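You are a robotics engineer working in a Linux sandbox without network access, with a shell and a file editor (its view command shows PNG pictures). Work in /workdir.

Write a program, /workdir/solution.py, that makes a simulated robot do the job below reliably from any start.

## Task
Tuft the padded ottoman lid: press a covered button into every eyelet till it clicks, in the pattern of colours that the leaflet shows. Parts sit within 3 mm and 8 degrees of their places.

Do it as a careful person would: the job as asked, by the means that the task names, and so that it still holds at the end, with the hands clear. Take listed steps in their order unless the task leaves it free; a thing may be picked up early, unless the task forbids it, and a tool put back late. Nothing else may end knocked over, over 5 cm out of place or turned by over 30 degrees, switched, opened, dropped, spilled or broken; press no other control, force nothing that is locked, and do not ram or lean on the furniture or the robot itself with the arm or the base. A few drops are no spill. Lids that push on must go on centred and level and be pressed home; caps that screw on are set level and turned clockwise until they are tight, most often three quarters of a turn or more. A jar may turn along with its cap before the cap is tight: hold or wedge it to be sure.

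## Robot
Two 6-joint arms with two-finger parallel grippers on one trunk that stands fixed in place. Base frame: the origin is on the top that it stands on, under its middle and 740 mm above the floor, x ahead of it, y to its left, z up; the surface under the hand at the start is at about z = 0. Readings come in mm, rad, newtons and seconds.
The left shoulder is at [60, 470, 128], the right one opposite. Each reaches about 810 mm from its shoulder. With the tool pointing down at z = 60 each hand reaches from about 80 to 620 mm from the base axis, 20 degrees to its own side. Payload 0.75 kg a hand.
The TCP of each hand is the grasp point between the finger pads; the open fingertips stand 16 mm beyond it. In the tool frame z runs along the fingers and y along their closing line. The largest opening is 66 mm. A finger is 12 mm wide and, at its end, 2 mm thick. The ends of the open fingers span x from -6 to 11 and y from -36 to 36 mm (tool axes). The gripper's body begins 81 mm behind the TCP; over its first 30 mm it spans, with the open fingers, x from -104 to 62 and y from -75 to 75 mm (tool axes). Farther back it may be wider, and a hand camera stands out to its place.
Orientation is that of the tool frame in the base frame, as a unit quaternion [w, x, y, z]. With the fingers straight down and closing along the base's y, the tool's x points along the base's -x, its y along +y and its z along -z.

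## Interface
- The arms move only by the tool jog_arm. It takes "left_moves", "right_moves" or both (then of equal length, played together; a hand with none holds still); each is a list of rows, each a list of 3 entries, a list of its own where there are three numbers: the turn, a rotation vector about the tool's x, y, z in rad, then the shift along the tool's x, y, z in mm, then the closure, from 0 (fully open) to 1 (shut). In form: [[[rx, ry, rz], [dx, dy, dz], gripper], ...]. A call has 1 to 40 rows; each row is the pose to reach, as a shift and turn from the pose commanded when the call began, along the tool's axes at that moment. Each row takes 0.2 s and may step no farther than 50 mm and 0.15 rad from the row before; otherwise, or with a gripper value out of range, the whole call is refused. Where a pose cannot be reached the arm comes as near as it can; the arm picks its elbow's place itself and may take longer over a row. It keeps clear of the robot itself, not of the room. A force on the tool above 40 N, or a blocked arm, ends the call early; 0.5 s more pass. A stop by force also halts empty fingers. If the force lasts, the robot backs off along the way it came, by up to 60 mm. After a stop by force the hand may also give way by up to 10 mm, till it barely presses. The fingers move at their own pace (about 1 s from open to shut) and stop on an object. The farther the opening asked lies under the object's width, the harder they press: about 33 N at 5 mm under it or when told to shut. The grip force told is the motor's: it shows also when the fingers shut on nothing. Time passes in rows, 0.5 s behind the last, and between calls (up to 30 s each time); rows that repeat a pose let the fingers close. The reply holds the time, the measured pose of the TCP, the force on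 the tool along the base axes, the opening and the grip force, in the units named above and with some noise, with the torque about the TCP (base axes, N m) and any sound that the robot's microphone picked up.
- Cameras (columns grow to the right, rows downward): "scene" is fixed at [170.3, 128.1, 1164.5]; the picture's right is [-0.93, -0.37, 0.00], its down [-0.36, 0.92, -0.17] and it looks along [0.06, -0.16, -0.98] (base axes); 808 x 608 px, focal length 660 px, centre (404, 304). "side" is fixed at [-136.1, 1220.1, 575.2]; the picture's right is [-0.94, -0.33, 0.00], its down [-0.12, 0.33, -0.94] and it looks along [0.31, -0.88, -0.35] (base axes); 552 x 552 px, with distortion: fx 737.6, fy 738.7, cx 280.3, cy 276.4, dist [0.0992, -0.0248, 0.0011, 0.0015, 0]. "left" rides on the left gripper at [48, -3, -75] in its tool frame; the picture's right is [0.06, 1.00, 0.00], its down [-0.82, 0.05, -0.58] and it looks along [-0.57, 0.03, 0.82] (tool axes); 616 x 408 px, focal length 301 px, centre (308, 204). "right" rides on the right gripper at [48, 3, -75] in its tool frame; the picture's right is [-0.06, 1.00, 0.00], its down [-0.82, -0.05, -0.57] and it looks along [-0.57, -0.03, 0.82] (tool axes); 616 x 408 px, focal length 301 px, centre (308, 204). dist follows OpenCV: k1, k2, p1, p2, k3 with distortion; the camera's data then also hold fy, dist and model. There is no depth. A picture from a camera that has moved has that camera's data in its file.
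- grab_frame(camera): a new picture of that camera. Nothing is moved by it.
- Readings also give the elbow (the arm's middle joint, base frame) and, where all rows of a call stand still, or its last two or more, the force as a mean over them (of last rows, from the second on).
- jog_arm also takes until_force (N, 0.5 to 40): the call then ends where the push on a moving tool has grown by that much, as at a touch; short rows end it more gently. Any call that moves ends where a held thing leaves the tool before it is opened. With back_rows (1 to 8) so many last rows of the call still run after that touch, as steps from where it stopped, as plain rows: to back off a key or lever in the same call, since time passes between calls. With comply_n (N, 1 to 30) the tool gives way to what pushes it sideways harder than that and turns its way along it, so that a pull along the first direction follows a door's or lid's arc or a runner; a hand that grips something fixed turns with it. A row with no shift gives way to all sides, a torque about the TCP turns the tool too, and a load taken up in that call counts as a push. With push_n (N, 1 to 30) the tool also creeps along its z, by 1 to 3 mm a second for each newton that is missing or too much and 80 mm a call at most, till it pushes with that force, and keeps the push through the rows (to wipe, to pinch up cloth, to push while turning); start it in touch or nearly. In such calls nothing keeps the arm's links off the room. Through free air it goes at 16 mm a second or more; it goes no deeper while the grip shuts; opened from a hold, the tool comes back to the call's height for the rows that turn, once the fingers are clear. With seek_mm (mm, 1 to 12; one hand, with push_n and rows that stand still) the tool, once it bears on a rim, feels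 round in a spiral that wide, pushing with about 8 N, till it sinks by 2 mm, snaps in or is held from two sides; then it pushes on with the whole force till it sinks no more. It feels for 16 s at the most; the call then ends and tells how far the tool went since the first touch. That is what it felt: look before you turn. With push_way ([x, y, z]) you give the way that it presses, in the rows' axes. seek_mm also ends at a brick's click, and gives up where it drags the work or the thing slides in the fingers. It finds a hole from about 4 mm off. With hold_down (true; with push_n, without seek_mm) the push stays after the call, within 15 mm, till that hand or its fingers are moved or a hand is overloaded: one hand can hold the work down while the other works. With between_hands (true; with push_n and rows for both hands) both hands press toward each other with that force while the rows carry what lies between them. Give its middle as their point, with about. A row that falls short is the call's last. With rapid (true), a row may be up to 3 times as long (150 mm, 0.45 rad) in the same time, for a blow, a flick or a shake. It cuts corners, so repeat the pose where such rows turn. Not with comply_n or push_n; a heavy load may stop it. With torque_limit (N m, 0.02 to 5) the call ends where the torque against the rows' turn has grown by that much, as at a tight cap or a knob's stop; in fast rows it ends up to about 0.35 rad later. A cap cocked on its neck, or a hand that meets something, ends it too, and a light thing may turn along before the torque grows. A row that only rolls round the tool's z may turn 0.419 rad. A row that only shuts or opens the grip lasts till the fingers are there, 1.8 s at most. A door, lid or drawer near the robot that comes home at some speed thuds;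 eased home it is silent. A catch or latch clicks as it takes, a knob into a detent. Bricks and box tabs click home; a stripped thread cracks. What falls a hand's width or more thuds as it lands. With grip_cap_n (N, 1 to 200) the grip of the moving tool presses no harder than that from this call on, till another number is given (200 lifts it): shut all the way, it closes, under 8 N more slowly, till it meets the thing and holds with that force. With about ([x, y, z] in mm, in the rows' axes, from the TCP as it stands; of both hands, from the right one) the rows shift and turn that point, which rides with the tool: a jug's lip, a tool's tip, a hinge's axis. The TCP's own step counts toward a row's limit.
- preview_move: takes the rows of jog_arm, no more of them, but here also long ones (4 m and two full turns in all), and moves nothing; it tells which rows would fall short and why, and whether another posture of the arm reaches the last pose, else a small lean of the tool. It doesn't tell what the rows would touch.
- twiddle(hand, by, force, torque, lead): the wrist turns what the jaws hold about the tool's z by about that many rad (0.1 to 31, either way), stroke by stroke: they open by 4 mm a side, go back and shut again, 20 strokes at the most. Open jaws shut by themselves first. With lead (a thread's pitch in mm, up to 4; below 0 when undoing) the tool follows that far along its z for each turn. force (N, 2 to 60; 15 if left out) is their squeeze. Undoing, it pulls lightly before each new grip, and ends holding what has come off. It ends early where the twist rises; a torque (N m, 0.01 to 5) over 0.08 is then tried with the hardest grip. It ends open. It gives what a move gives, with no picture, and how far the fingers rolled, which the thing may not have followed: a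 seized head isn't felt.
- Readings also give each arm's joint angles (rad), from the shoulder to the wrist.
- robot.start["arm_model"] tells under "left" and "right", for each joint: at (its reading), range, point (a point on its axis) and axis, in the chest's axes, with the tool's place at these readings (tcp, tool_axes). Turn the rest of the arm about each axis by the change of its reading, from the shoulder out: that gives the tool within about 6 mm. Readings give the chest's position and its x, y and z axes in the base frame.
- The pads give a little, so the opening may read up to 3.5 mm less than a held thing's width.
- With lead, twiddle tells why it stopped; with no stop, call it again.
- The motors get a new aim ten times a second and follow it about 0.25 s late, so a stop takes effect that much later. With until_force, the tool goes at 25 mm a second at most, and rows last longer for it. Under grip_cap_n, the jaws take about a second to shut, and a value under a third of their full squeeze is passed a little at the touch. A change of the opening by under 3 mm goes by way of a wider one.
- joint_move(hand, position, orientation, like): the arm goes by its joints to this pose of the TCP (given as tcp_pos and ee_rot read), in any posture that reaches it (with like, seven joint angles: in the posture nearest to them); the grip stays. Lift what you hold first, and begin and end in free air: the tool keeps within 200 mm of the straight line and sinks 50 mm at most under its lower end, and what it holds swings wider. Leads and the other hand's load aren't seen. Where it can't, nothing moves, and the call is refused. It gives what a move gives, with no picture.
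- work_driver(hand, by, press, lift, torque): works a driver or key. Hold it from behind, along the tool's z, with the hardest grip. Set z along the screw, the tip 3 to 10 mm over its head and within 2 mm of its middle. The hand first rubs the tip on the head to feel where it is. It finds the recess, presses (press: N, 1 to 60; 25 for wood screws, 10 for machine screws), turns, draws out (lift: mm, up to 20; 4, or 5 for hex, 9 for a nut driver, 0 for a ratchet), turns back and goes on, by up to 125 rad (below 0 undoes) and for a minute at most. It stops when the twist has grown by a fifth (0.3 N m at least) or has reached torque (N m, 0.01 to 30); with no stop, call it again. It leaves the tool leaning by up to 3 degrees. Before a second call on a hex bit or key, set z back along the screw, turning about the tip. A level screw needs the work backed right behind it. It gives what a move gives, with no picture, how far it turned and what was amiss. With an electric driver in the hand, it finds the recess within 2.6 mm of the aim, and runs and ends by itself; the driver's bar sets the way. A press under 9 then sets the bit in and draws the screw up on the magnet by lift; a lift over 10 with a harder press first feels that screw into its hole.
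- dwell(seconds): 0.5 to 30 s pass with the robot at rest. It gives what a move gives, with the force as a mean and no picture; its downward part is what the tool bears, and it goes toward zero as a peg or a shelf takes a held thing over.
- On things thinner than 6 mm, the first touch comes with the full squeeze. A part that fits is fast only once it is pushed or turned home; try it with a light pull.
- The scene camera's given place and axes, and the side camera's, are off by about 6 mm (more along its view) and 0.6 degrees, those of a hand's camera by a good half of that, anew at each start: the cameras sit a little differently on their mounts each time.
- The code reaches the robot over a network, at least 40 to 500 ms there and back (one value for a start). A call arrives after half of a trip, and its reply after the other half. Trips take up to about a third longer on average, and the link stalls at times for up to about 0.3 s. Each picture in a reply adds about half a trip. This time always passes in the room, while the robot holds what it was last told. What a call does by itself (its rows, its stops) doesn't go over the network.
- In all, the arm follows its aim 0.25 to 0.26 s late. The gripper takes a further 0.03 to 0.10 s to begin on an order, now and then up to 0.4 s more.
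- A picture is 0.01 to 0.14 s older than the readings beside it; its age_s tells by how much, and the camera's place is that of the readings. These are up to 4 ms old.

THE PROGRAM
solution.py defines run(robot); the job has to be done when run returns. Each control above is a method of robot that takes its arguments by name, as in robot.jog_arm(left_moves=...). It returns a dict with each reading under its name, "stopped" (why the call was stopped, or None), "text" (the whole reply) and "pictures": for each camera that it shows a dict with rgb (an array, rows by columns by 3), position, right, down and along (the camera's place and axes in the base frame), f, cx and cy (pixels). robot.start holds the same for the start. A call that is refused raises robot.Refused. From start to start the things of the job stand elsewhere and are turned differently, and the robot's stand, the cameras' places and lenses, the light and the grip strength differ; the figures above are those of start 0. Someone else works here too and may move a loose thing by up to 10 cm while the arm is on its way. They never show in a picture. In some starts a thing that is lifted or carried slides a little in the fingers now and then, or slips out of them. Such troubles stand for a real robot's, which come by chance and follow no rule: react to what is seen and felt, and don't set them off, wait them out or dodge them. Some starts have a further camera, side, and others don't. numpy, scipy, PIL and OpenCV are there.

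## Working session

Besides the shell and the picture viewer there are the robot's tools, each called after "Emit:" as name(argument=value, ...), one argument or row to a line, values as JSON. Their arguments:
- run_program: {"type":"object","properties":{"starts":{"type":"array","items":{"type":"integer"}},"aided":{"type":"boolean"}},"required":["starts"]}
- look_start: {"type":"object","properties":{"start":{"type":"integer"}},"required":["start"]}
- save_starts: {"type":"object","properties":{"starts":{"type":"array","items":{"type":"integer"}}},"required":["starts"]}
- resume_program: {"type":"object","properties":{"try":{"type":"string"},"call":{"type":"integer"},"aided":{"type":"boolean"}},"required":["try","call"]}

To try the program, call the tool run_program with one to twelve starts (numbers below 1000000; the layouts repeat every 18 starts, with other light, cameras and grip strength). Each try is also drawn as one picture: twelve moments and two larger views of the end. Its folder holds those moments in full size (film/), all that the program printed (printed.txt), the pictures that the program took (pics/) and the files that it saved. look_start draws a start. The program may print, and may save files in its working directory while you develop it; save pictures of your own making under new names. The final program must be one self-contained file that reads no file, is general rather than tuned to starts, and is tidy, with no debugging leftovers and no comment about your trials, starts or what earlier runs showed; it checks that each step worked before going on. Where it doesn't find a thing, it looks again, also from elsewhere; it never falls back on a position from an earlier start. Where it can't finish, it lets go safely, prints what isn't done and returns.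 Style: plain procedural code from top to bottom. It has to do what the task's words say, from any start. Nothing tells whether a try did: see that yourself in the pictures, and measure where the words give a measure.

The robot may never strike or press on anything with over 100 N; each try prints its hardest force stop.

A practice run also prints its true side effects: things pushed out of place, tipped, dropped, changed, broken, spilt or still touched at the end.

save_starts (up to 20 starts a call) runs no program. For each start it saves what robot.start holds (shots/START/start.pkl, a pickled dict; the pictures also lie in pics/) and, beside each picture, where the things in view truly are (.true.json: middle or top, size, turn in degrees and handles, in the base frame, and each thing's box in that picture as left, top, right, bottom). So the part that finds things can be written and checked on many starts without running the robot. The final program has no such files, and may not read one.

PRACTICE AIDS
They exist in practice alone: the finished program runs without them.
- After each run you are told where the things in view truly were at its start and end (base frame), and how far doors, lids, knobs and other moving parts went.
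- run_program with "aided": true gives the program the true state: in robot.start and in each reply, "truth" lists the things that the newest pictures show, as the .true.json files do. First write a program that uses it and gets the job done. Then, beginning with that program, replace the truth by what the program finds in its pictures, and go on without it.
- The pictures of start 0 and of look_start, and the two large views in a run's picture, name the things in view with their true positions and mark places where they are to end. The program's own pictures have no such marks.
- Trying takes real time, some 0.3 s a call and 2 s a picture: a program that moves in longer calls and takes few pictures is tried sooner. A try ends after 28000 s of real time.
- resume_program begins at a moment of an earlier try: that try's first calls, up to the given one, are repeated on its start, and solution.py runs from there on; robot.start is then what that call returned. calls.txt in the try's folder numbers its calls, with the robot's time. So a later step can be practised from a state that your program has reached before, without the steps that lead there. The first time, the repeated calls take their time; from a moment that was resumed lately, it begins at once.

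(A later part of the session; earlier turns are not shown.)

```bash
cd /workdir; cat dev/p7_job.py
```

```text
# ---------------------------------------------------------------- handling a button

def in_world(arm, hold):
    tcp, axes, _ = true_pose(arm, arm.q)
    return tcp + axes @ hold.centre, axes @ hold.axis


def still_held(arm):
    """Whether something keeps the shut fingers apart; if not, the button is written off."""
    if arm.gap < 1.5:
        arm.held = None
    return arm.held is not None


def ground_under(job, point):
    """The height of the table, block or lid below a point."""
    tops = [(job.lid, PADDING_SIZE, EYELET_Z + 2)] + [(p, BLOCK_SIZE, BLOCK_SIZE[2]) for p in job.blocks]
    return max(top * (room_at(point * [1, 1, 0], ([box(pose, size)], [])) < -2) for pose, size, top in tops)


def inspect(job, arm, button):
    """Looks at a button from above to learn its pose; tells whether it is there."""
    tries = times_near(job.empty_places + job.hard_places, button)
    aslant = tilted(25 * DEG, bearing(arm, button.centre) + 0.9 * tries)
    for distance, sight in ((175, -UP), (200, aslant))[::-1 if tries % 2 else 1]:
        options = viewpoints(job, arm, button.centre, distance)
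        view = view_from(job, arm, options, angle(options.sight, sight) / (8 * DEG)
                         + np.abs(options.heading) / (60 * DEG))
        found = view and fit_button(view, button.colour, lying_poses(job.scene[0], button.centre), 14, 6.0)
        lying = found and angle(found.axis, -UP) > 30 * DEG
        if found and not (lying and found.stemless):
            button.centre, button.axis = found.centre, found.axis
            height = ground_under(job, found.centre) + resting_height(found.axis)
            if lying and found.centre[2] < height + 5:
                button.centre = at_height(view, project(view, found.centre), height)
            return True
    return False


def pick(job, button, grasp):
    """Takes the button and lifts it; tells whether it is in the hand."""
    arm, q, grip = grasp.arm, grasp.q, grasp.grip
    closing = true_pose(arm, q)[1][:, 1]
    way = unit(UP - closing * closing[2])
    if not travel(job, arm, shifted(arm, q, APPROACH * way), 46.0):
        return False
    view = hand_picture(job, arm)
    found = fit_button(view, button.colour, [(button.centre, button.axis, 0)], 9, 3.0)
    if found is None:
        return False
    height = np.clip(found.centre[2], button.centre[2] - 4, button.centre[2] + 4)
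    q = shifted(arm, q, at_height(view, project(view, found.centre), height) - button.centre)
    arm.asked_gap = grip.gap
    sense = line_up(job, arm, shifted(arm, q, 20 * way), q, 1.0)
    if sense is not None and descend(job, arm, q, 4.0, 12, sense) < 3.5:
        set_gap(job, arm, 0.0)
        if abs(arm.gap - grip.width) < 5:
            arm.held = SimpleNamespace(colour=button.colour, in_view=grip.width == RIM, **vars(grasp.hold))
            if grip.width == EDGE:  # the pads square the head up
                arm.held.axis = unit(arm.held.axis * [0, 1, 0])
            job.loose = [b for b in job.loose if b is not button]
        else:
            set_gap(job, arm, grip.gap)
    rise(job, arm, APPROACH, way)
    if still_held(arm) and arm.held.in_view:
        measure_hold(arm, hand_picture(job, arm))
    return still_held(arm)


def measure_hold(arm, view):
    """Updates the hold from a picture of the hand; tells whether the button was found in it."""
    tcp, axes, _ = true_pose(arm, view.q)
    centre = tcp + axes @ arm.held.centre
    swung = [(centre, axes @ rot_y(change) @ arm.held.axis, 0.5 * min(abs(change), 0.6))
             for change in np.arange(-60, 61, 5) * DEG]
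    cocked = [(centre, axis, 0) for tilt in np.arange(0, 181, 15) * DEG for axis in all_round(tilt)]
    found = (fit_button(view, arm.held.colour, swung, 8, 1.5)
             or fit_button(view, arm.held.colour, cocked, 10, 3.0))
    if found:
        arm.held.centre, arm.held.axis = (found.centre - tcp) @ axes, found.axis @ axes
    return found is not None


def upright_at(arm, tip):
    """The posture nearest to the present one that stands the held button with its tip there."""
    axes = true_pose(arm, arm.q)[1]
    axes = Rotation.align_vectors(-UP, axes @ arm.held.axis)[0].as_matrix() @ axes
    return joints_for(arm, tip + STEM_TIP * UP - axes @ arm.held.centre, axes)


def find_mouth(job, view, eyelet):
    """Where the hand's picture shows a free eyelet, judged by all the rings in it; or None."""
    which, pixels, _ = match_rings(view, find_rings(view), job.lid, 24)
    debug(which=which, pixels=pixels, eyelet=eyelet)
    if eyelet not in which:
        return None
    eyelets = placed(EYELETS, job.lid)
    true = resected(view, eyelets[which], pixels, (5, 5, 2), 0.005)
    return view.place + rays(view, pixels[which == eyelet][0]) * length(eyelets[eyelet] - true.place)


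def lookout(arm, q, mouth, margin):
    """A posture above `q` from which the camera sees the eyelet clear of the held button."""
    tcp, axes, _ = true_pose(arm, shifted(arm, q, HOVER * UP))
    eye = tcp + axes @ mount(arm, arm.errors)[0]
    ahead = unit((mouth - eye) * [1, 1, 0])
    points = surface(tcp + axes @ arm.held.centre, axes @ arm.held.axis, np.vstack([HEAD, STEM]))
    shadow = eye + (points - eye) * (mouth - eye)[2] / (points - eye)[:, 2:]
    hidden = EYELET_RADIUS + margin - ((shadow - mouth) @ ahead).min()
    return shifted(arm, q, HOVER * UP + max(hidden, 0) * ahead)


def hover(job, arm, goal):
    """Carries the button to above the best eyelet; gives (eyelet, its mouth) or None."""
    dislike = np.outer(goal.extra, np.ones(len(ROLLS)))
    for attempt in range(5):
        options = [over_eyelet(job, arm, arm.held, k) for k in goal.eyelets]
        costs = dislike + [cost + 0.3 * length(q - arm.q) for q, cost in options]
        k, roll = np.unravel_index(costs.argmin(), costs.shape)
        if not np.isfinite(costs[k, roll]):
            return None
        eyelet, q = goal.eyelets[k], options[k][0][roll]
        margin = 9 + 6 * (attempt % 2)
        arrived = travel(job, arm, lookout(arm, q, placed(EYELETS[eyelet], job.lid), margin))
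        if not still_held(arm):
            return None
        view = hand_picture(job, arm)
        if arrived and measure_hold(arm, view):
            if angle(in_world(arm, arm.held)[1], -UP) > 10 * DEG:
                continue
            mouth = find_mouth(job, view, eyelet)
            if mouth is not None:
                return eyelet, mouth
        dislike[k] += 3.0 * (ROLLS[:, 0] @ ROLLS[roll, 0] > 0.9)
        if attempt == 2:
            look_round(job)
    return None


def insert(job, arm, goal):
    """Sets the held button's stem into an eyelet and lets go; gives (eyelet, mouth) or None.

    A touch drives the soft hand away from its camera, so the stem is aimed a little short.
    """
    for short in (0.3, 1.8, -1.0, 3.0):
        target = hover(job, arm, goal)
        if target is None:
            return None
        tcp, axes, _ = true_pose(arm, arm.q)
        ahead = unit((target[1] - tcp - axes @ CAMERA_PLACE[arm.name]) * [1, 1, 0])
        q = upright_at(arm, target[1] - short * ahead)
        sense = line_up(job, arm, shifted(arm, q, 6 * UP), q, 0.5)
        if sense is None:
            return None
        left = descend(job, arm, shifted(arm, q, -INSERTED * UP), 2.5, 12, sense)
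        if 3.5 < left < 6.5:
            left = descend(job, arm, shifted(arm, q, -(INSERTED + 6) * UP), 2.5, 12, sense) - 6
        if still_held(arm) and left < 3.5:
            let_go(job, arm, 28.0)
            return target
        rise(job, arm, HOVER + INSERTED - left)
        if not still_held(arm):
            return None
    return None


def let_go(job, arm, height):
    set_gap(job, arm, 40.0)
    arm.held = None
    rise(job, arm, height)


def press(job, arm, mouth, colour):
    """Presses the button that stands in an eyelet with the shut fingers; tells whether it clicked."""
    centre = mouth + (UNDERSIDE + PROUD) * UP
    found = fit_button(hand_picture(job, arm), colour, [(centre, -UP, 0)], 7, 3.0)
    if found is None or length((found.centre - mouth)[:2]) > 7:
        return job.clicked
    set_gap(job, arm, 0.0)
    axes = true_pose(arm, arm.q)[1]
    lowest = np.array([2 - 6 * np.clip(axes[2, 0] / 0.1, -1, 1), 0.0, 15.5])
    q = joints_for(arm, centre - HEAD[-1, 0] * UP - axes @ lowest, axes)
    sense = line_up(job, arm, shifted(arm, q, 9 * UP), q, 2.0)
    for depth, force in ((9, 16), (15, 20), (21, 20)):
        if not job.clicked and sense is not None:
            descend(job, arm, shifted(arm, q, -depth * UP), 2.5, force, sense)
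    rise(job, arm, APPROACH)
    return job.clicked


def press_again(job, button, eyelet):
    """Goes to a button that already stands in its eyelet and presses it."""
    options = [(arm, *over_eyelet(job, arm, slanted_hold(20 * DEG), eyelet)) for arm in job.arms]
    arm, q, cost = min(options, key=lambda option: option[2].min())
    if not np.isfinite(cost.min()) or not travel(job, arm, shifted(arm, q[cost.argmin()], 20 * UP), 40.0):
        return False
    return press(job, arm, placed(EYELETS[eyelet], job.lid), button.colour)


def lay_down(job, arm, goal, came_from):
    """Lays the held button on the table, the better to be taken again."""
    for q in (plan_lay_down(job, arm, goal), came_from):
        if q is not None and still_held(arm) and travel(job, arm, shifted(arm, q, 30 * UP)):
            break
    if still_held(arm):
        if arm.held.in_view:
            measure_hold(arm, hand_picture(job, arm))
        centre, axis = in_world(arm, arm.held)
        descend(job, arm, shifted(arm, arm.q, (resting_height(axis) - centre[2] - 5) * UP), 3.0, 12)
    let_go(job, arm, APPROACH)


def work_on(job, button):
    """One turn with a button: it is pressed into an eyelet, or laid down for a better grasp."""
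    job.clicked, goal = False, plan_goal(job, button)
    grasp = plan_grasp(job, button, goal, job.arms, GRIPS[:2])
    arm = grasp.arm if grasp else min(job.arms, key=lambda a: length(button.centre - a.shoulder))
    if not inspect(job, arm, button):
        job.empty_places.append(button.centre)
        return
    job.hard_places.append(button.centre)
    for eyelet in goal.eyelets:
        if length((button.centre - placed(EYELETS[eyelet], job.lid))[:2]) < 7 and button.axis[2] < -0.95:
            job.loose = [b for b in job.loose if b is not button]
            job.seated[eyelet] = press_again(job, button, eyelet)
            return
    grasp = next(filter(None, (plan_grasp(job, button, goal, job.arms, GRIPS, least)
                               for least in (1.0, -3.0, -8.0))), None)
    debug(button=vars(button).copy(), grasp=grasp, goal=goal)
    if grasp is None:
        return
    job.tried_grasps.append((grasp.arm.name, button.centre, grasp.q))
    if not pick(job, button, grasp):
        return
    target = insert(job, grasp.arm, goal) if grasp.direct else None
    if target:
        job.seated[target[0]] = press(job, grasp.arm, target[1], button.colour)
    elif grasp.arm.held:
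        lay_down(job, grasp.arm, goal, grasp.q)


# ---------------------------------------------------------------- the job

# Places on an arm's own side of the table that its camera looks at for a missing button.
SEARCH_PLACES = [(360, 110), (170, 90), (170, 300), (360, 340), (540, 290), (270, 520), (470, 500)]


def look_round(job):
    """Parks both hands and surveys the table, more than once if need be."""
    for _ in range(3):
        for arm in job.arms:
            park(job, arm)
        view = survey(job)
        if view:
            return view
    return None


def next_button(job, colour):
    """The button of this colour with the fewest setbacks and neighbours, or None."""
    def rank(button):
        crowding = sum(length(button.centre - other.centre) < 45 for other in job.loose)
        return times_near(job.hard_places, button) // 2, crowding, -button.score

    return min((b for b in job.loose if b.colour == colour), key=rank, default=None)


def search(job, colour):
    """Looks over the table with the hands for a button that the scene camera misses."""
    for arm, (x, y) in itertools.product(job.arms, SEARCH_PLACES):
        place = np.array([x, -arm.sign * y, MAP_Z])
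        options = viewpoints(job, arm, place, 290, 12 * DEG)
        view = view_from(job, arm, options, angle(options.sight, -UP) / (10 * DEG))
        if view is None:
            continue
        logs, covered = top_map(view)
        near = covered & (length(map_points(MAP_Z) - place) < 170)
        for button in likeliest(job, find_buttons(job, view, logs - view.tint, near)):
            if button.colour == colour and button.score > 0.35:
                job.loose.append(button)
                return button
    return None


def tuft(job, colour):
    """Fills the free eyelets of one colour, as far as a fair number of turns allows."""
    for _ in range(3 * len(free_eyelets(job, colour)) + 3):
        if not free_eyelets(job, colour) or look_round(job) is None:
            return
        button = next_button(job, colour) or search(job, colour)
        if button is None:
            return
        work_on(job, button)


def colours_on_lid(job, view):
    """The colour of the button that the scene picture shows on each eyelet, or None."""
    logs = np.log(blur(view.rgb, 1.2) + 4)
    cloth = np.median(colours_at(logs, project(view, placed(CLOTH, job.lid))), 0)
    heads = placed(EYELETS, job.lid)[:, None] + np.c_[8.5 * WAYS, np.full(len(WAYS), 11.0)]
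    return [colour_of(colour) if colour[1] > 0.15 or length(colour - colour[1]) > 0.28 else None
            for colour in np.median(colours_at(logs, project(view, heads)), 1) - cloth]


def do_job(job):
    """Gives what is not done, or None."""
    view = look_round(job)
    if view is None:
        return "the lid and its leaflet were not found"
    seen_lid = job.lid
    if not calibrate(job):
        return "the hands' cameras did not find the eyelets"
    true_scene_camera(job, view, seen_lid)
    look_round(job)
    job.pattern = read_pattern(job)
    if job.pattern is None:
        return "the leaflet could not be read"
    debug(job=job)

    # The leaflet goes colour by colour, from the fewest buttons to the most.
    for colour in 2 * sorted(sorted(set(job.pattern)), key=job.pattern.count):
        tuft(job, colour)

    view = look_round(job)
    if view is None:
        return "the lid could not be checked"
    amiss = [f"{wanted} at eyelet {k + 1}" for k, (wanted, seen) in
             enumerate(zip(job.pattern, colours_on_lid(job, view))) if seen != wanted or not job.seated[k]]
    return "no button is pressed home for " + ", ".join(amiss) if amiss else None


def run(robot):
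    job = SimpleNamespace(
        robot=robot, arms=[new_arm("left"), new_arm("right")], scene=None, lid=None, pattern=None,
        loose=[], seated=np.zeros(len(EYELETS), bool), clicked=False,
        empty_places=[], hard_places=[], tried_grasps=[])
    take_readings(job, robot.start)
    for arm in job.arms:
        guess_aim(arm)
    try:
        trouble = do_job(job)
    except robot.Refused as refusal:
        trouble = f"a move was refused ({refusal})"
    print(f"Not done: {trouble}." if trouble else "Done: every button has clicked into its eyelet.")
```

```bash
cd /workdir; cat dev/p1_base.py
```

```text
"""Tufts the ottoman lid: a covered button goes into every eyelet, as the leaflet shows.

Lengths are in mm and angles in rad. A button's pose is the middle of its head's rim and
its axis, which points from the head to the tip of the stem.
"""
import itertools
from types import SimpleNamespace

import cv2
import numpy as np
from scipy.ndimage import map_coordinates
from scipy.optimize import least_squares, linear_sum_assignment, minimize
from scipy.spatial.transform import Rotation

DEG = np.pi / 180
UP = np.array([0.0, 0.0, 1.0])

# The robot.
SHOULDER = np.array([60.0, 470.0, 128.0])
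UPPER_ARM, FOREARM, WRIST_TO_TCP, ARM_KINK = 305.9, 300.0, 199.75, 0.1958
JOINT_MIN = np.array([-2.9, -1.7, 0.55, -2.0, 0.35, -2.95])
JOINT_MAX = np.array([2.9, 1.18, 2.98, 2.0, 2.14, 2.95])
BACK_OFF = np.array([0.006, 0.012, 0.012, 0.01, 0.012, 0.01])
FULL_GAP = 66.0
FINGER_CORNERS = np.array([(8.3, side * FULL_GAP / 2, 15.0) for side in (-1, 1)])
CAMERA_PLACE = {"left": [48.0, -3.0, -75.0], "right": [48.0, 3.0, -75.0]}
CAMERA_TURN = {"left": [-28.08, -26.45, 83.6], "right": [-26.85, -28.5, 90.22]}
# Upright cylinders (x, y, radius, top) round the trunk and the feet of the arms.
ROBOT_POSTS = [(0, 0, 58, 62), (-5, 0, 40, 2000)] + [
    (60, y, radius, top) for y in (-470, 470) for radius, top in ((105, 15), (72, 205))]
# The robot keeps points (x, y, z) of the hand, on both sides, some way (radius) from an upright
# line (top) in the arm's foot.
FOOT_GUARD = np.array([(x, side * y, z, radius, top) for side in (-1, 1)
                       for x, y, z, radius, top in ((0, 31, -24, 146, 47), (-9, 23, -92, 213, -25))])
WALL_X = 688.0
# The scene camera may not show what stands far out at the sides, so the hands stay high there.
OUT_OF_SIGHT = [((430, y, 0), (520, 400, 200)) for y in (-790, 790)]

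# The parts.
LID_SIZE, BOARD_SIZE, PADDING_SIZE = (234.0, 424.0, 50.0), (234.0, 424.0, 20.0), (212.0, 402.0, 50.0)
EYELET_Z, EYELET_RADIUS = 40.0, 9.0
EYELETS = np.array([(x, y, EYELET_Z) for x in (-60, 0, 60)
                    for y in ((-120, -40, 40, 120) if x else (-160, -80, 0, 80, 160))])
CLOTH = np.array([(x, y, LID_SIZE[2]) for x in (-60, 0, 60)
                  for y in ((-160, -80, 0, 80, 160) if x else (-120, -40, 40, 120))])
BLOCK_SIZE = (215.0, 100.0, 22.0)
LEAFLET_WIDTH, LEAFLET_DEPTH, LEAFLET_HEIGHT, LEAFLET_LEAN = 420.0, 193.0, 265.0, 28 * DEG
HEAD_RADIUS, STEM_RADIUS, UNDERSIDE, STEM_TIP = 13.0, 3.0, 5.7, 21.7
PROUD = 2.0  # how high a button stands over its eyelet before the click


# ---------------------------------------------------------------- geometry

def length(v):
    return np.linalg.norm(v, axis=-1)


def unit(v):
    return v / np.maximum(length(v), 1e-9)[..., None]


def angle(a, b):
    return np.arccos(np.clip(np.sum(unit(a) * unit(b), -1), -1, 1))


def turn(vector):
    return Rotation.from_rotvec(vector).as_matrix()


def rot_y(a):
    c, s, o = np.cos(a), np.sin(a), np.zeros(np.shape(a))
    return np.stack([c, o, s, o, o + 1, o, -s, o, c], -1).reshape(o.shape + (3, 3))


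def rot_z(a):
    c, s, o = np.cos(a), np.sin(a), np.zeros(np.shape(a))
    return np.stack([c, -s, o, s, c, o, o, o, o + 1], -1).reshape(o.shape + (3, 3))


def grid(*values):
    """Every combination of the values, as one flat array for each."""
    return [g.ravel() for g in np.meshgrid(*values, indexing="ij")]


def frame(axis):
    """Axes whose third is the given one and whose second is level."""
    level = unit(np.cross(UP, axis) + [0, 1e-6, 0])
    return np.stack([np.cross(level, axis), level, axis], -1)


def tilted(tilt, yaw):
    """The direction that lies by `tilt` from straight down toward the yaw."""
    return np.stack([np.sin(tilt) * np.cos(yaw), np.sin(tilt) * np.sin(yaw), -np.cos(tilt) + 0 * yaw], -1)


def tool_axes(heading, lean):
    """The tool pointing down, then leaning so that the fingers point toward the heading."""
    return rot_z(heading) @ rot_y(np.pi - lean)


def placed(points, pose):
    """Points of a thing that stands on the table at pose (x, y, yaw)."""
    return points @ rot_z(pose[2]).T + [pose[0], pose[1], 0.0]


def seen_from(points, pose):
    return (points - np.array([pose[0], pose[1], 0.0])) @ rot_z(pose[2])


# ---------------------------------------------------------------- the arms' kinematics

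def new_arm(name):
    sign = -1.0 if name == "left" else 1.0
    return SimpleNamespace(
        name=name, sign=sign, shoulder=SHOULDER * [1, -sign, 1], q=None, aim=None, parked=False,
        trim=np.zeros(6), gap=FULL_GAP, asked_gap=FULL_GAP, held=None, errors=np.zeros(21),
        tint=np.zeros(3), eye_axes=turn(np.array(CAMERA_TURN[name]) * DEG))


def forward(arm, q):
    """TCP, tool axes and elbow as the motors would tell them at joint angles q."""
    swing = rot_z(arm.sign * q[..., 0])
    elbow = arm.shoulder + UPPER_ARM * (swing @ rot_y(q[..., 1] + ARM_KINK))[..., 2]
    fore = swing @ rot_y(q[..., 1] + q[..., 2])
    axes = fore @ rot_z(arm.sign * q[..., 3]) @ rot_y(q[..., 4]) @ rot_z(arm.sign * q[..., 5])
    return elbow + FOREARM * fore[..., 2] + WRIST_TO_TCP * axes[..., 2], axes, elbow


def inverse(arm, tcp, axes):
    """Joint angles for a pose, elbow up; the arm lies straight where it is out of reach."""
    wrist = tcp - WRIST_TO_TCP * axes[..., 2] - arm.shoulder
    swing = np.arctan2(wrist[..., 1], wrist[..., 0])
    bend = np.arccos(np.clip((length(wrist) ** 2 - UPPER_ARM ** 2 - FOREARM ** 2)
                             / (2 * UPPER_ARM * FOREARM), -1, 1))
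    upper = (np.arctan2(length(wrist[..., :2]), wrist[..., 2])
             - np.arctan2(FOREARM * np.sin(bend), UPPER_ARM + FOREARM * np.cos(bend)))
    rest = np.swapaxes(rot_z(swing) @ rot_y(upper + bend), -1, -2) @ axes
    return np.stack([arm.sign * swing, upper - ARM_KINK, bend + ARM_KINK,
                     arm.sign * np.arctan2(rest[..., 1, 2], rest[..., 0, 2]),
                     np.arccos(np.clip(rest[..., 2, 2], -1, 1)),
                     arm.sign * np.arctan2(rest[..., 2, 1], -rest[..., 2, 0])], -1)


def weight_lever(q):
    """How the hand's height changes with each joint, which is the load of its weight."""
    pitch = q[..., 1] + q[..., 2]
    cp, sp, c3, s3, c4, s4 = (f(a) for a in (pitch, q[..., 3], q[..., 4])
                              for f in (np.cos, np.sin))
    elbow = -FOREARM * sp - 70 * (sp * c4 + cp * c3 * s4)
    shoulder = elbow - UPPER_ARM * np.sin(q[..., 1] + ARM_KINK)
    return np.stack([0 * cp, shoulder, elbow, 70 * sp * s3 * s4,
                     -70 * (cp * s4 + sp * c3 * c4), 0 * cp], -1) / 400


def joint_errors(errors, q):
    """The errors of an arm are 6 joint offsets, 6 sags, foot shift, camera turn and shift."""
    return errors[:6] + errors[6:12] * weight_lever(q)


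def true_pose(arm, q, errors=None):
    """TCP, tool axes and elbow where they truly are when the motors tell q."""
    errors = arm.errors if errors is None else errors
    tcp, axes, elbow = forward(arm, q + joint_errors(errors, q))
    return tcp + errors[12:15], axes, elbow + errors[12:15]


def joints_for(arm, tcp, axes):
    """What the motors must tell for the tool truly to be at a pose."""
    q = inverse(arm, tcp - arm.errors[12:15], axes)
    return q - joint_errors(arm.errors, q - joint_errors(arm.errors, q))


def strain(q):
    """A cost that rises near the joints' limits and is infinite beyond them."""
    spare = np.minimum(q - JOINT_MIN, JOINT_MAX - q)
    cost = np.sum(np.clip(1 - spare / 0.3, 0, 1) ** 2, -1) + 0.3 * q[..., 3] ** 2
    return np.where(spare.min(-1) < 0, np.inf, cost + 0.05 * q[..., 5] ** 2)


def bearing(arm, point):
    return np.arctan2(point[1] - arm.shoulder[1], point[0] - arm.shoulder[0])


# ---------------------------------------------------------------- keeping clear

def hand_spheres(gap):
    """The gripper as spheres (x, y, z, radius) in the tool frame, margins included."""
    spheres = []
    for z in (16, 9, 2, -6, -16, -28, -40, -55, -70):
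        back = np.interp(z, (-70, -40, 6, 16), (-20, -24, -8, -6))
        front = np.interp(z, (-70, -40, 6, 16), (20, 30, 11, 6))
        thick = np.interp(z, (-70, -50, -30, -5, 16), (29, 29, 24, 12, 2))
        margin = np.interp(z, (-40, 16), (5, 0))
        outline = ((back, 0), (front, 0), (back, thick), (front, thick), (0, thick))
        spheres += [(x, side * (gap / 2 + y), z, margin) for side in (-1, 1) for x, y in outline]
    spheres += [(x * (1.6 if abs(y) < 30 else 1), y, z, 7)
                for x in (-22, 22) for y in range(-78, 79, 26) for z in (-72, -102)]
    spheres += [(53, 0, -83, 19), (-65, 0, -100, 25)]
    spheres += [(x, y, z, 7) for x, z in ((-100, -95), (-108, -138)) for y in (-22, 0, 22)]
    return np.array(spheres + [(0, 0, z, 42) for z in (-120, -160, -200)], float)


def wedge(pose, faces):
    """A convex solid from its faces (normal, a point on it), standing at the pose."""
    normals = np.array([normal for normal, _ in faces], float) @ rot_z(pose[2]).T
    return normals, np.sum(normals * placed(np.array([p for _, p in faces], float), pose), 1)


def box(pose, size):
    sides = np.array([(1, 0, 0), (-1, 0, 0), (0, 1, 0), (0, -1, 0), (0, 0, 1)])
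    return wedge(pose, [(n, n * size * [0.5, 0.5, 1]) for n in sides])


def obstacles(job, but=None):
    """The solids and upright cylinders that stand on the table, without the button `but`."""
    solids = [wedge((WALL_X, 0, 0), [((-1, 0, 0), (0, 0, 0))])]
    solids += [box(pose, size) for pose, size in OUT_OF_SIGHT]
    if job.lid is None:
        return solids, ROBOT_POSTS
    half = LEAFLET_WIDTH / 2
    solids += [box(job.lid, BOARD_SIZE), box(job.lid, PADDING_SIZE)]
    solids += [box(pose, BLOCK_SIZE) for pose in job.blocks]
    solids += [box(pose, size) for pose, size in job.clutter]
    solids.append(wedge(job.leaflet, [
        ((-np.cos(LEAFLET_LEAN), 0, np.sin(LEAFLET_LEAN)), (-4, 0, 0)),
        ((0, 1, 0), (0, half + 3, 0)), ((0, -1, 0), (0, -half - 3, 0)),
        ((1, 0, 0), (LEAFLET_DEPTH, 0, 0)), (UP, (0, 0, LEAFLET_HEIGHT + 5))]))
    posts = ROBOT_POSTS + [(*b.centre[:2], HEAD_RADIUS + 2, b.centre[2] + 10)
                           for b in job.loose if b is not but]
    posts += [(*p[:2], HEAD_RADIUS, EYELET_Z + 14) for p in placed(EYELETS, job.lid)[job.seated]]
    return solids, posts


def room_at(points, things):
    """How far points are from the nearest obstacle; the table itself is not counted."""
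    solids, posts = things
    x, y, z = np.moveaxis(points, -1, 0)
    room = np.full(x.shape, np.inf)
    for normals, offsets in solids:
        beyond = np.tensordot(normals, points, (1, -1)).T - offsets
        room = np.minimum(room, beyond.T.max(0))
    for px, py, radius, top in posts:
        room = np.minimum(room, np.maximum(np.hypot(x - px, y - py) - radius, z - top))
    return room


def arm_spheres(arm, q, gap, load=None):
    """Middles and radii of the spheres that cover hand, forearm and load."""
    spheres = hand_spheres(gap)
    if load is not None:
        spheres = np.vstack([spheres, (*load.centre, HEAD_RADIUS + 1),
                             (*(load.centre + STEM_TIP * load.axis), STEM_RADIUS)])
    tcp, axes, elbow = true_pose(arm, q)
    wrist = tcp - WRIST_TO_TCP * axes[..., 2]
    forearm = np.stack([wrist + part * (elbow - wrist) for part in (0.2, 0.4, 0.6, 0.8)], -2)
    hand = tcp[..., None, :] + spheres[:, :3] @ np.swapaxes(axes, -1, -2)
    return np.concatenate([hand, forearm], -2), np.r_[spheres[:, 3], [45] * 4]


def room_at_foot(arm, q):
    tcp, axes, _ = forward(arm, q)
    points = tcp[..., None, :] + FOOT_GUARD[:, :3] @ np.swapaxes(axes, -1, -2)
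    over = np.maximum(points[..., 2] - FOOT_GUARD[:, 4], 0)
    return (np.hypot(length(points[..., :2] - arm.shoulder[:2]), over) - FOOT_GUARD[:, 3]).min(-1)


def clearance(arm, q, things, gap, load=None):
    """For each posture, the least room that hand, forearm and load have round them."""
    points, radii = arm_spheres(arm, q, gap, load)
    room = (np.minimum(room_at(points, things), points[..., 2]) - radii).min(-1)
    return np.minimum(room, room_at_foot(arm, q))


def pose_cost(arm, q, things, gap, least, ample, load=None):
    """Strain and tightness of postures; infinite with less room than `least`."""
    cost = strain(q)
    fit = np.isfinite(cost)
    if fit.any():
        room = clearance(arm, q[fit], things, gap, load)
        tight = np.clip((ample - room) / (ample - least), 0, 1)
        cost[fit] += np.where(room < least, np.inf, 3 * tight ** 2)
    return cost


# ---------------------------------------------------------------- moving

def read_pose(reply, arm):
    w, x, y, z = reply[arm.name + "_ee_rot"]
    return np.array(reply[arm.name + "_tcp_pos"], float), Rotation.from_quat([x, y, z, w]).as_matrix()


def take_readings(job, reply):
    for arm in job.arms:
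        arm.q = inverse(arm, *read_pose(reply, arm))
        arm.gap = reply[arm.name + "_finger_gap"]
    job.clicked |= "snap" in reply["text"]


def rows_for(arm, path):
    """jog_arm's rows for a path of joint angles, from the pose last commanded."""
    tcp, axes, _ = forward(arm, np.array(path))
    turns = Rotation.from_matrix(arm.aim[1].T @ axes).as_rotvec()
    shifts = (tcp - arm.aim[0]) @ arm.aim[1]
    closure = float(np.clip(1 - arm.asked_gap / FULL_GAP, 0, 1))
    return [[t.tolist(), s.tolist(), closure] for t, s in zip(turns, shifts)]


def guess_aim(arm):
    """After a stop the pose last commanded is not known, so it is judged from the readings."""
    arm.trim = np.zeros(6)
    arm.aim = forward(arm, command(arm, arm.q, 0.0))[:2]


def play(job, arm, path, **guard):
    """Sends a path in as few calls as can be; tells whether it ran to its end."""
    while True:
        rows = rows_for(arm, path[:40])
        rows = list(itertools.takewhile(lambda row: length(row[0]) < 2.0, rows))
        reply = job.robot.jog_arm(**{arm.name + "_moves": rows}, **guard)
        take_readings(job, reply)
        arm.aim, path = forward(arm, path[len(rows) - 1])[:2], path[len(rows):]
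        arm.parked = False
        if reply["stopped"] or "out of reach" in reply["text"]:
            guess_aim(arm)
            return False
        if not path:
            return True


def leg(arm, start, end, pace):
    """Joint angles from after `start` up to `end`, the TCP going `pace` mm a row at most."""
    tcp, axes, _ = forward(arm, np.linspace(start, end, 9))
    turns = Rotation.from_matrix(np.swapaxes(axes[:-1], 1, 2) @ axes[1:]).magnitude()
    rows = max(8 * length(np.diff(tcp, axis=0)).max() / pace, 8 * turns.max() / 0.115,
               np.abs(end - start).max() / 0.13, 1)
    return list(np.linspace(start, end, int(np.ceil(rows)) + 1)[1:])


def command(arm, q, travel):
    """What to command for the soft joints to come to rest at q when they go this way."""
    lever = weight_lever(q)
    friction = np.array([0.002, 0.012 * abs(lever[1]), 0.006, 0.003, 0.004, 0.003])
    sag = [0, 0.0145, 0.012, 0, 0.005, 0] * lever
    return q + sag + friction * np.clip(travel / 0.004, -1, 1) + arm.trim


def move(job, arm, stops, pace=44.0, sense=None, **guard):
    """Takes the arm through the postures `stops`, first taking up the slack of each leg."""
    path = [inverse(arm, *arm.aim)]
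    for last, q in zip([arm.q] + stops, stops):
        travel = q - last if sense is None else sense
        path += leg(arm, path[-1], command(arm, last, travel), 40.0)
        path += leg(arm, path[-1], command(arm, q, travel), pace)
    return play(job, arm, path[1:], **guard)


def line_up(job, arm, start, goal, within):
    """Stops at `start` so that going on will miss `goal` by no more than so many mm.

    Friction holds a joint short of its command, so each one backs off and comes up in the
    sense in which it is to go on. Gives these senses, or None if the arm was stopped.
    """
    sense = np.where(goal >= start, 1.0, -1.0)
    for _ in range(2):
        back = command(arm, start - sense * BACK_OFF, -sense)
        path = leg(arm, inverse(arm, *arm.aim), back, 10.0)
        if not play(job, arm, path + list(np.linspace(back, command(arm, start, sense), 4))):
            return None
        arm.trim = np.clip(arm.trim + start - arm.q, -0.025, 0.025)
        stuck = np.where((goal - arm.q) * sense < 0, arm.q, goal)
        debug(start=start, goal=goal, q=arm.q, sense=sense, trim=arm.trim, arm=arm.name)
        if length(forward(arm, stuck)[0] - forward(arm, goal)[0]) < within:
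            break
    return sense


def shifted(arm, q, shift):
    tcp, axes, _ = true_pose(arm, q)
    return joints_for(arm, tcp + shift, axes)


def descend(job, arm, q, pace, force, sense=None):
    """Goes down to a posture until something pushes back; gives the height that is left."""
    for _ in range(2):
        top = true_pose(arm, arm.q)[0][2]
        arrived = move(job, arm, [q], pace, sense, until_force=force)
        height = true_pose(arm, arm.q)[0][2]
        if arrived or top - height > 3:
            break
    return height - true_pose(arm, q)[0][2]


def rise(job, arm, height, way=UP):
    return move(job, arm, [shifted(arm, arm.q, height * way)], 12.0)


def set_gap(job, arm, gap):
    arm.asked_gap = gap
    return play(job, arm, [inverse(arm, *arm.aim)])


def ways_out(arm, q):
    """The posture itself, and postures above it and drawn back toward the shoulder."""
    tcp, axes, _ = true_pose(arm, q)
    rise, back = grid((0, 45, 100, 190), (0, 70, 160))
    inward = unit((arm.shoulder - tcp) * [1, 1, 0])
    out = joints_for(arm, tcp + np.outer(rise, UP) + np.outer(back, inward), axes[None].repeat(12, 0))
    return [q] + list(out[1:][np.isfinite(strain(out[1:]))])


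def hubs(arm, roll):
    """Postures high over the open table, for a way round something."""
    swing = arm.sign * np.array([-30, 0, 25, 50, 70]) * DEG
    tcp = arm.shoulder + np.c_[320 * np.cos(swing), 320 * np.sin(swing), np.full(5, 170)]
    return list(inverse(arm, tcp, tool_axes(swing, 0.0)) + [0, 0, 0, 0, 0, roll])


def route(job, arm, goal):
    """The shortest list of postures that takes the arm to the goal clear of everything."""
    things, gap = obstacles(job), max(arm.gap, arm.asked_gap)
    ends = np.array([arm.q, goal])
    end_room = clearance(arm, ends, things, gap, arm.held)
    outs, ins = ways_out(arm, arm.q), ways_out(arm, goal)
    options = [[arm.q, a, b, goal] for a in outs for b in ins]
    options += [[arm.q, a, hub, b, goal]
                for hub in hubs(arm, ends[:, 5].mean()) for a in outs[::2] for b in ins[::2]]
    options.sort(key=lambda stops: length(np.diff(true_pose(arm, np.array(stops))[0], axis=0)).sum())
    best, best_spare = None, -np.inf
    for stops in options:
        path = np.array([q for a, b in zip(stops, stops[1:]) for q in leg(arm, a, b, 22)])
        along = np.cumsum(length(np.diff(true_pose(arm, np.vstack([arm.q, path]))[0], axis=0)))
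        wanted = np.minimum(end_room[0] + 0.2 * along, end_room[1] + 0.2 * (along[-1] - along))
        spare = (clearance(arm, path, things, gap, arm.held) - np.minimum(wanted - 5, 30)).min()
        if spare > best_spare:
            best, best_spare = stops, spare
        if spare >= 0:
            break
    return [b for a, b in zip(best, best[1:]) if a is not b] if best_spare > -12 else None


def follow_route(job, arm, goal):
    for _ in range(2):
        stops, arm.trim = route(job, arm, goal), np.zeros(6)
        if stops is None or not move(job, arm, stops):
            return False
        if length(forward(arm, arm.q)[0] - forward(arm, goal)[0]) < 12:
            arm.trim = np.clip(0.8 * (goal - arm.q), -0.012, 0.012)
            return True
        guess_aim(arm)
    return False


def park(job, arm):
    """Takes the arm out to its own side, high up, where it hides nothing.

    The last bit goes by the joints, after which the pose last commanded is known exactly.
    """
    tcp = arm.shoulder + [110, -arm.sign * 225, 205]
    axes = tool_axes(bearing(arm, tcp), 0.0)
    if not arm.parked and any(follow_route(job, arm, inverse(arm, tcp, axes)) for _ in range(2)):
        x, y, z, w = Rotation.from_matrix(axes).as_quat().tolist()
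        take_readings(job, job.robot.joint_move(hand=arm.name, position=tcp.tolist(),
                                                orientation=[w, x, y, z]))
        arm.aim, arm.parked = (tcp, axes), True
    return arm.parked


def travel(job, arm, goal, gap=None):
    """Takes the arm to a posture, with the other arm out of the way; tells whether it got there."""
    arm.asked_gap = arm.asked_gap if gap is None else gap
    return all(park(job, other) for other in job.arms if other is not arm) and follow_route(job, arm, goal)


# ---------------------------------------------------------------- cameras

def mount(arm, errors):
    """The hand camera's place and axes in the tool frame."""
    return CAMERA_PLACE[arm.name] + errors[18:21], turn(errors[15:18]) @ arm.eye_axes


def hand_camera(arm, view, errors=None):
    """The view with the place and axes that the camera truly had."""
    errors = arm.errors if errors is None else errors
    tcp, axes, _ = true_pose(arm, view.q, errors)
    eye, eye_axes = mount(arm, errors)
    return SimpleNamespace(**{**vars(view), "place": tcp + axes @ eye, "axes": axes @ eye_axes})


def take_picture(job, name):
    reply = job.robot.grab_frame(camera=name)
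    job.clicked |= "snap" in reply["text"]
    picture = reply["pictures"][name]
    left, _, right = np.linalg.svd(np.array([picture[k] for k in ("right", "down", "along")]).T)
    return SimpleNamespace(rgb=np.asarray(picture["rgb"], np.float32), f=picture["f"],
                           middle=np.array([picture["cx"], picture["cy"]]),
                           place=np.array(picture["position"], float), axes=left @ right)


def hand_picture(job, arm):
    view = take_picture(job, arm.name)
    view.q, view.tint = arm.q, arm.tint
    return hand_camera(arm, view)


def project(view, points):
    local = (points - view.place) @ view.axes
    return local[..., :2] / np.maximum(local[..., 2:], 1.0) * view.f + view.middle


def rays(view, pixels):
    flat = (pixels - view.middle) / view.f
    return unit(np.concatenate([flat, np.ones_like(flat[..., :1])], -1) @ view.axes.T)


def at_height(view, pixels, z):
    ray = rays(view, pixels)
    return view.place + ray * (z - view.place[2]) / np.minimum(ray[..., 2:], -1e-3)


def resected(view, points, pixels, shifts, turns):
    """The view, moved by about `shifts` mm and `turns` rad to show the points at these pixels."""
    def moved(x):
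        return SimpleNamespace(f=view.f, middle=view.middle, place=view.place + x[:3] * shifts,
                               axes=turn(x[3:] * turns) @ view.axes)

    return moved(least_squares(lambda x: np.r_[(project(moved(x), points) - pixels).ravel() / 0.3, x],
                               np.zeros(6), loss="soft_l1").x)


def viewpoints(job, arm, target, distance, above=20 * DEG):
    """Postures that show the target from a distance, that far above the picture's middle."""
    heading, lean = grid(np.arange(-165, 166, 15) * DEG, np.arange(-30, 56, 5) * DEG)
    axes = tool_axes(heading + bearing(arm, target), lean)
    eye, eye_axes = mount(arm, arm.errors)
    sight = eye_axes @ [0, -np.sin(above), np.cos(above)]
    q = joints_for(arm, target - axes @ (eye + distance * sight), axes)
    cost = pose_cost(arm, q, obstacles(job), FULL_GAP, 22, 45)
    return SimpleNamespace(q=q, cost=cost, heading=heading, lean=lean, sight=axes @ sight)


def view_from(job, arm, options, dislike):
    """Goes to the best of the viewpoints and takes a picture; None if there is none."""
    cost = options.cost + dislike
    best = np.argmin(cost)
    if not np.isfinite(cost[best]) or not travel(job, arm, options.q[best], FULL_GAP):
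        return None
    return hand_picture(job, arm)
```

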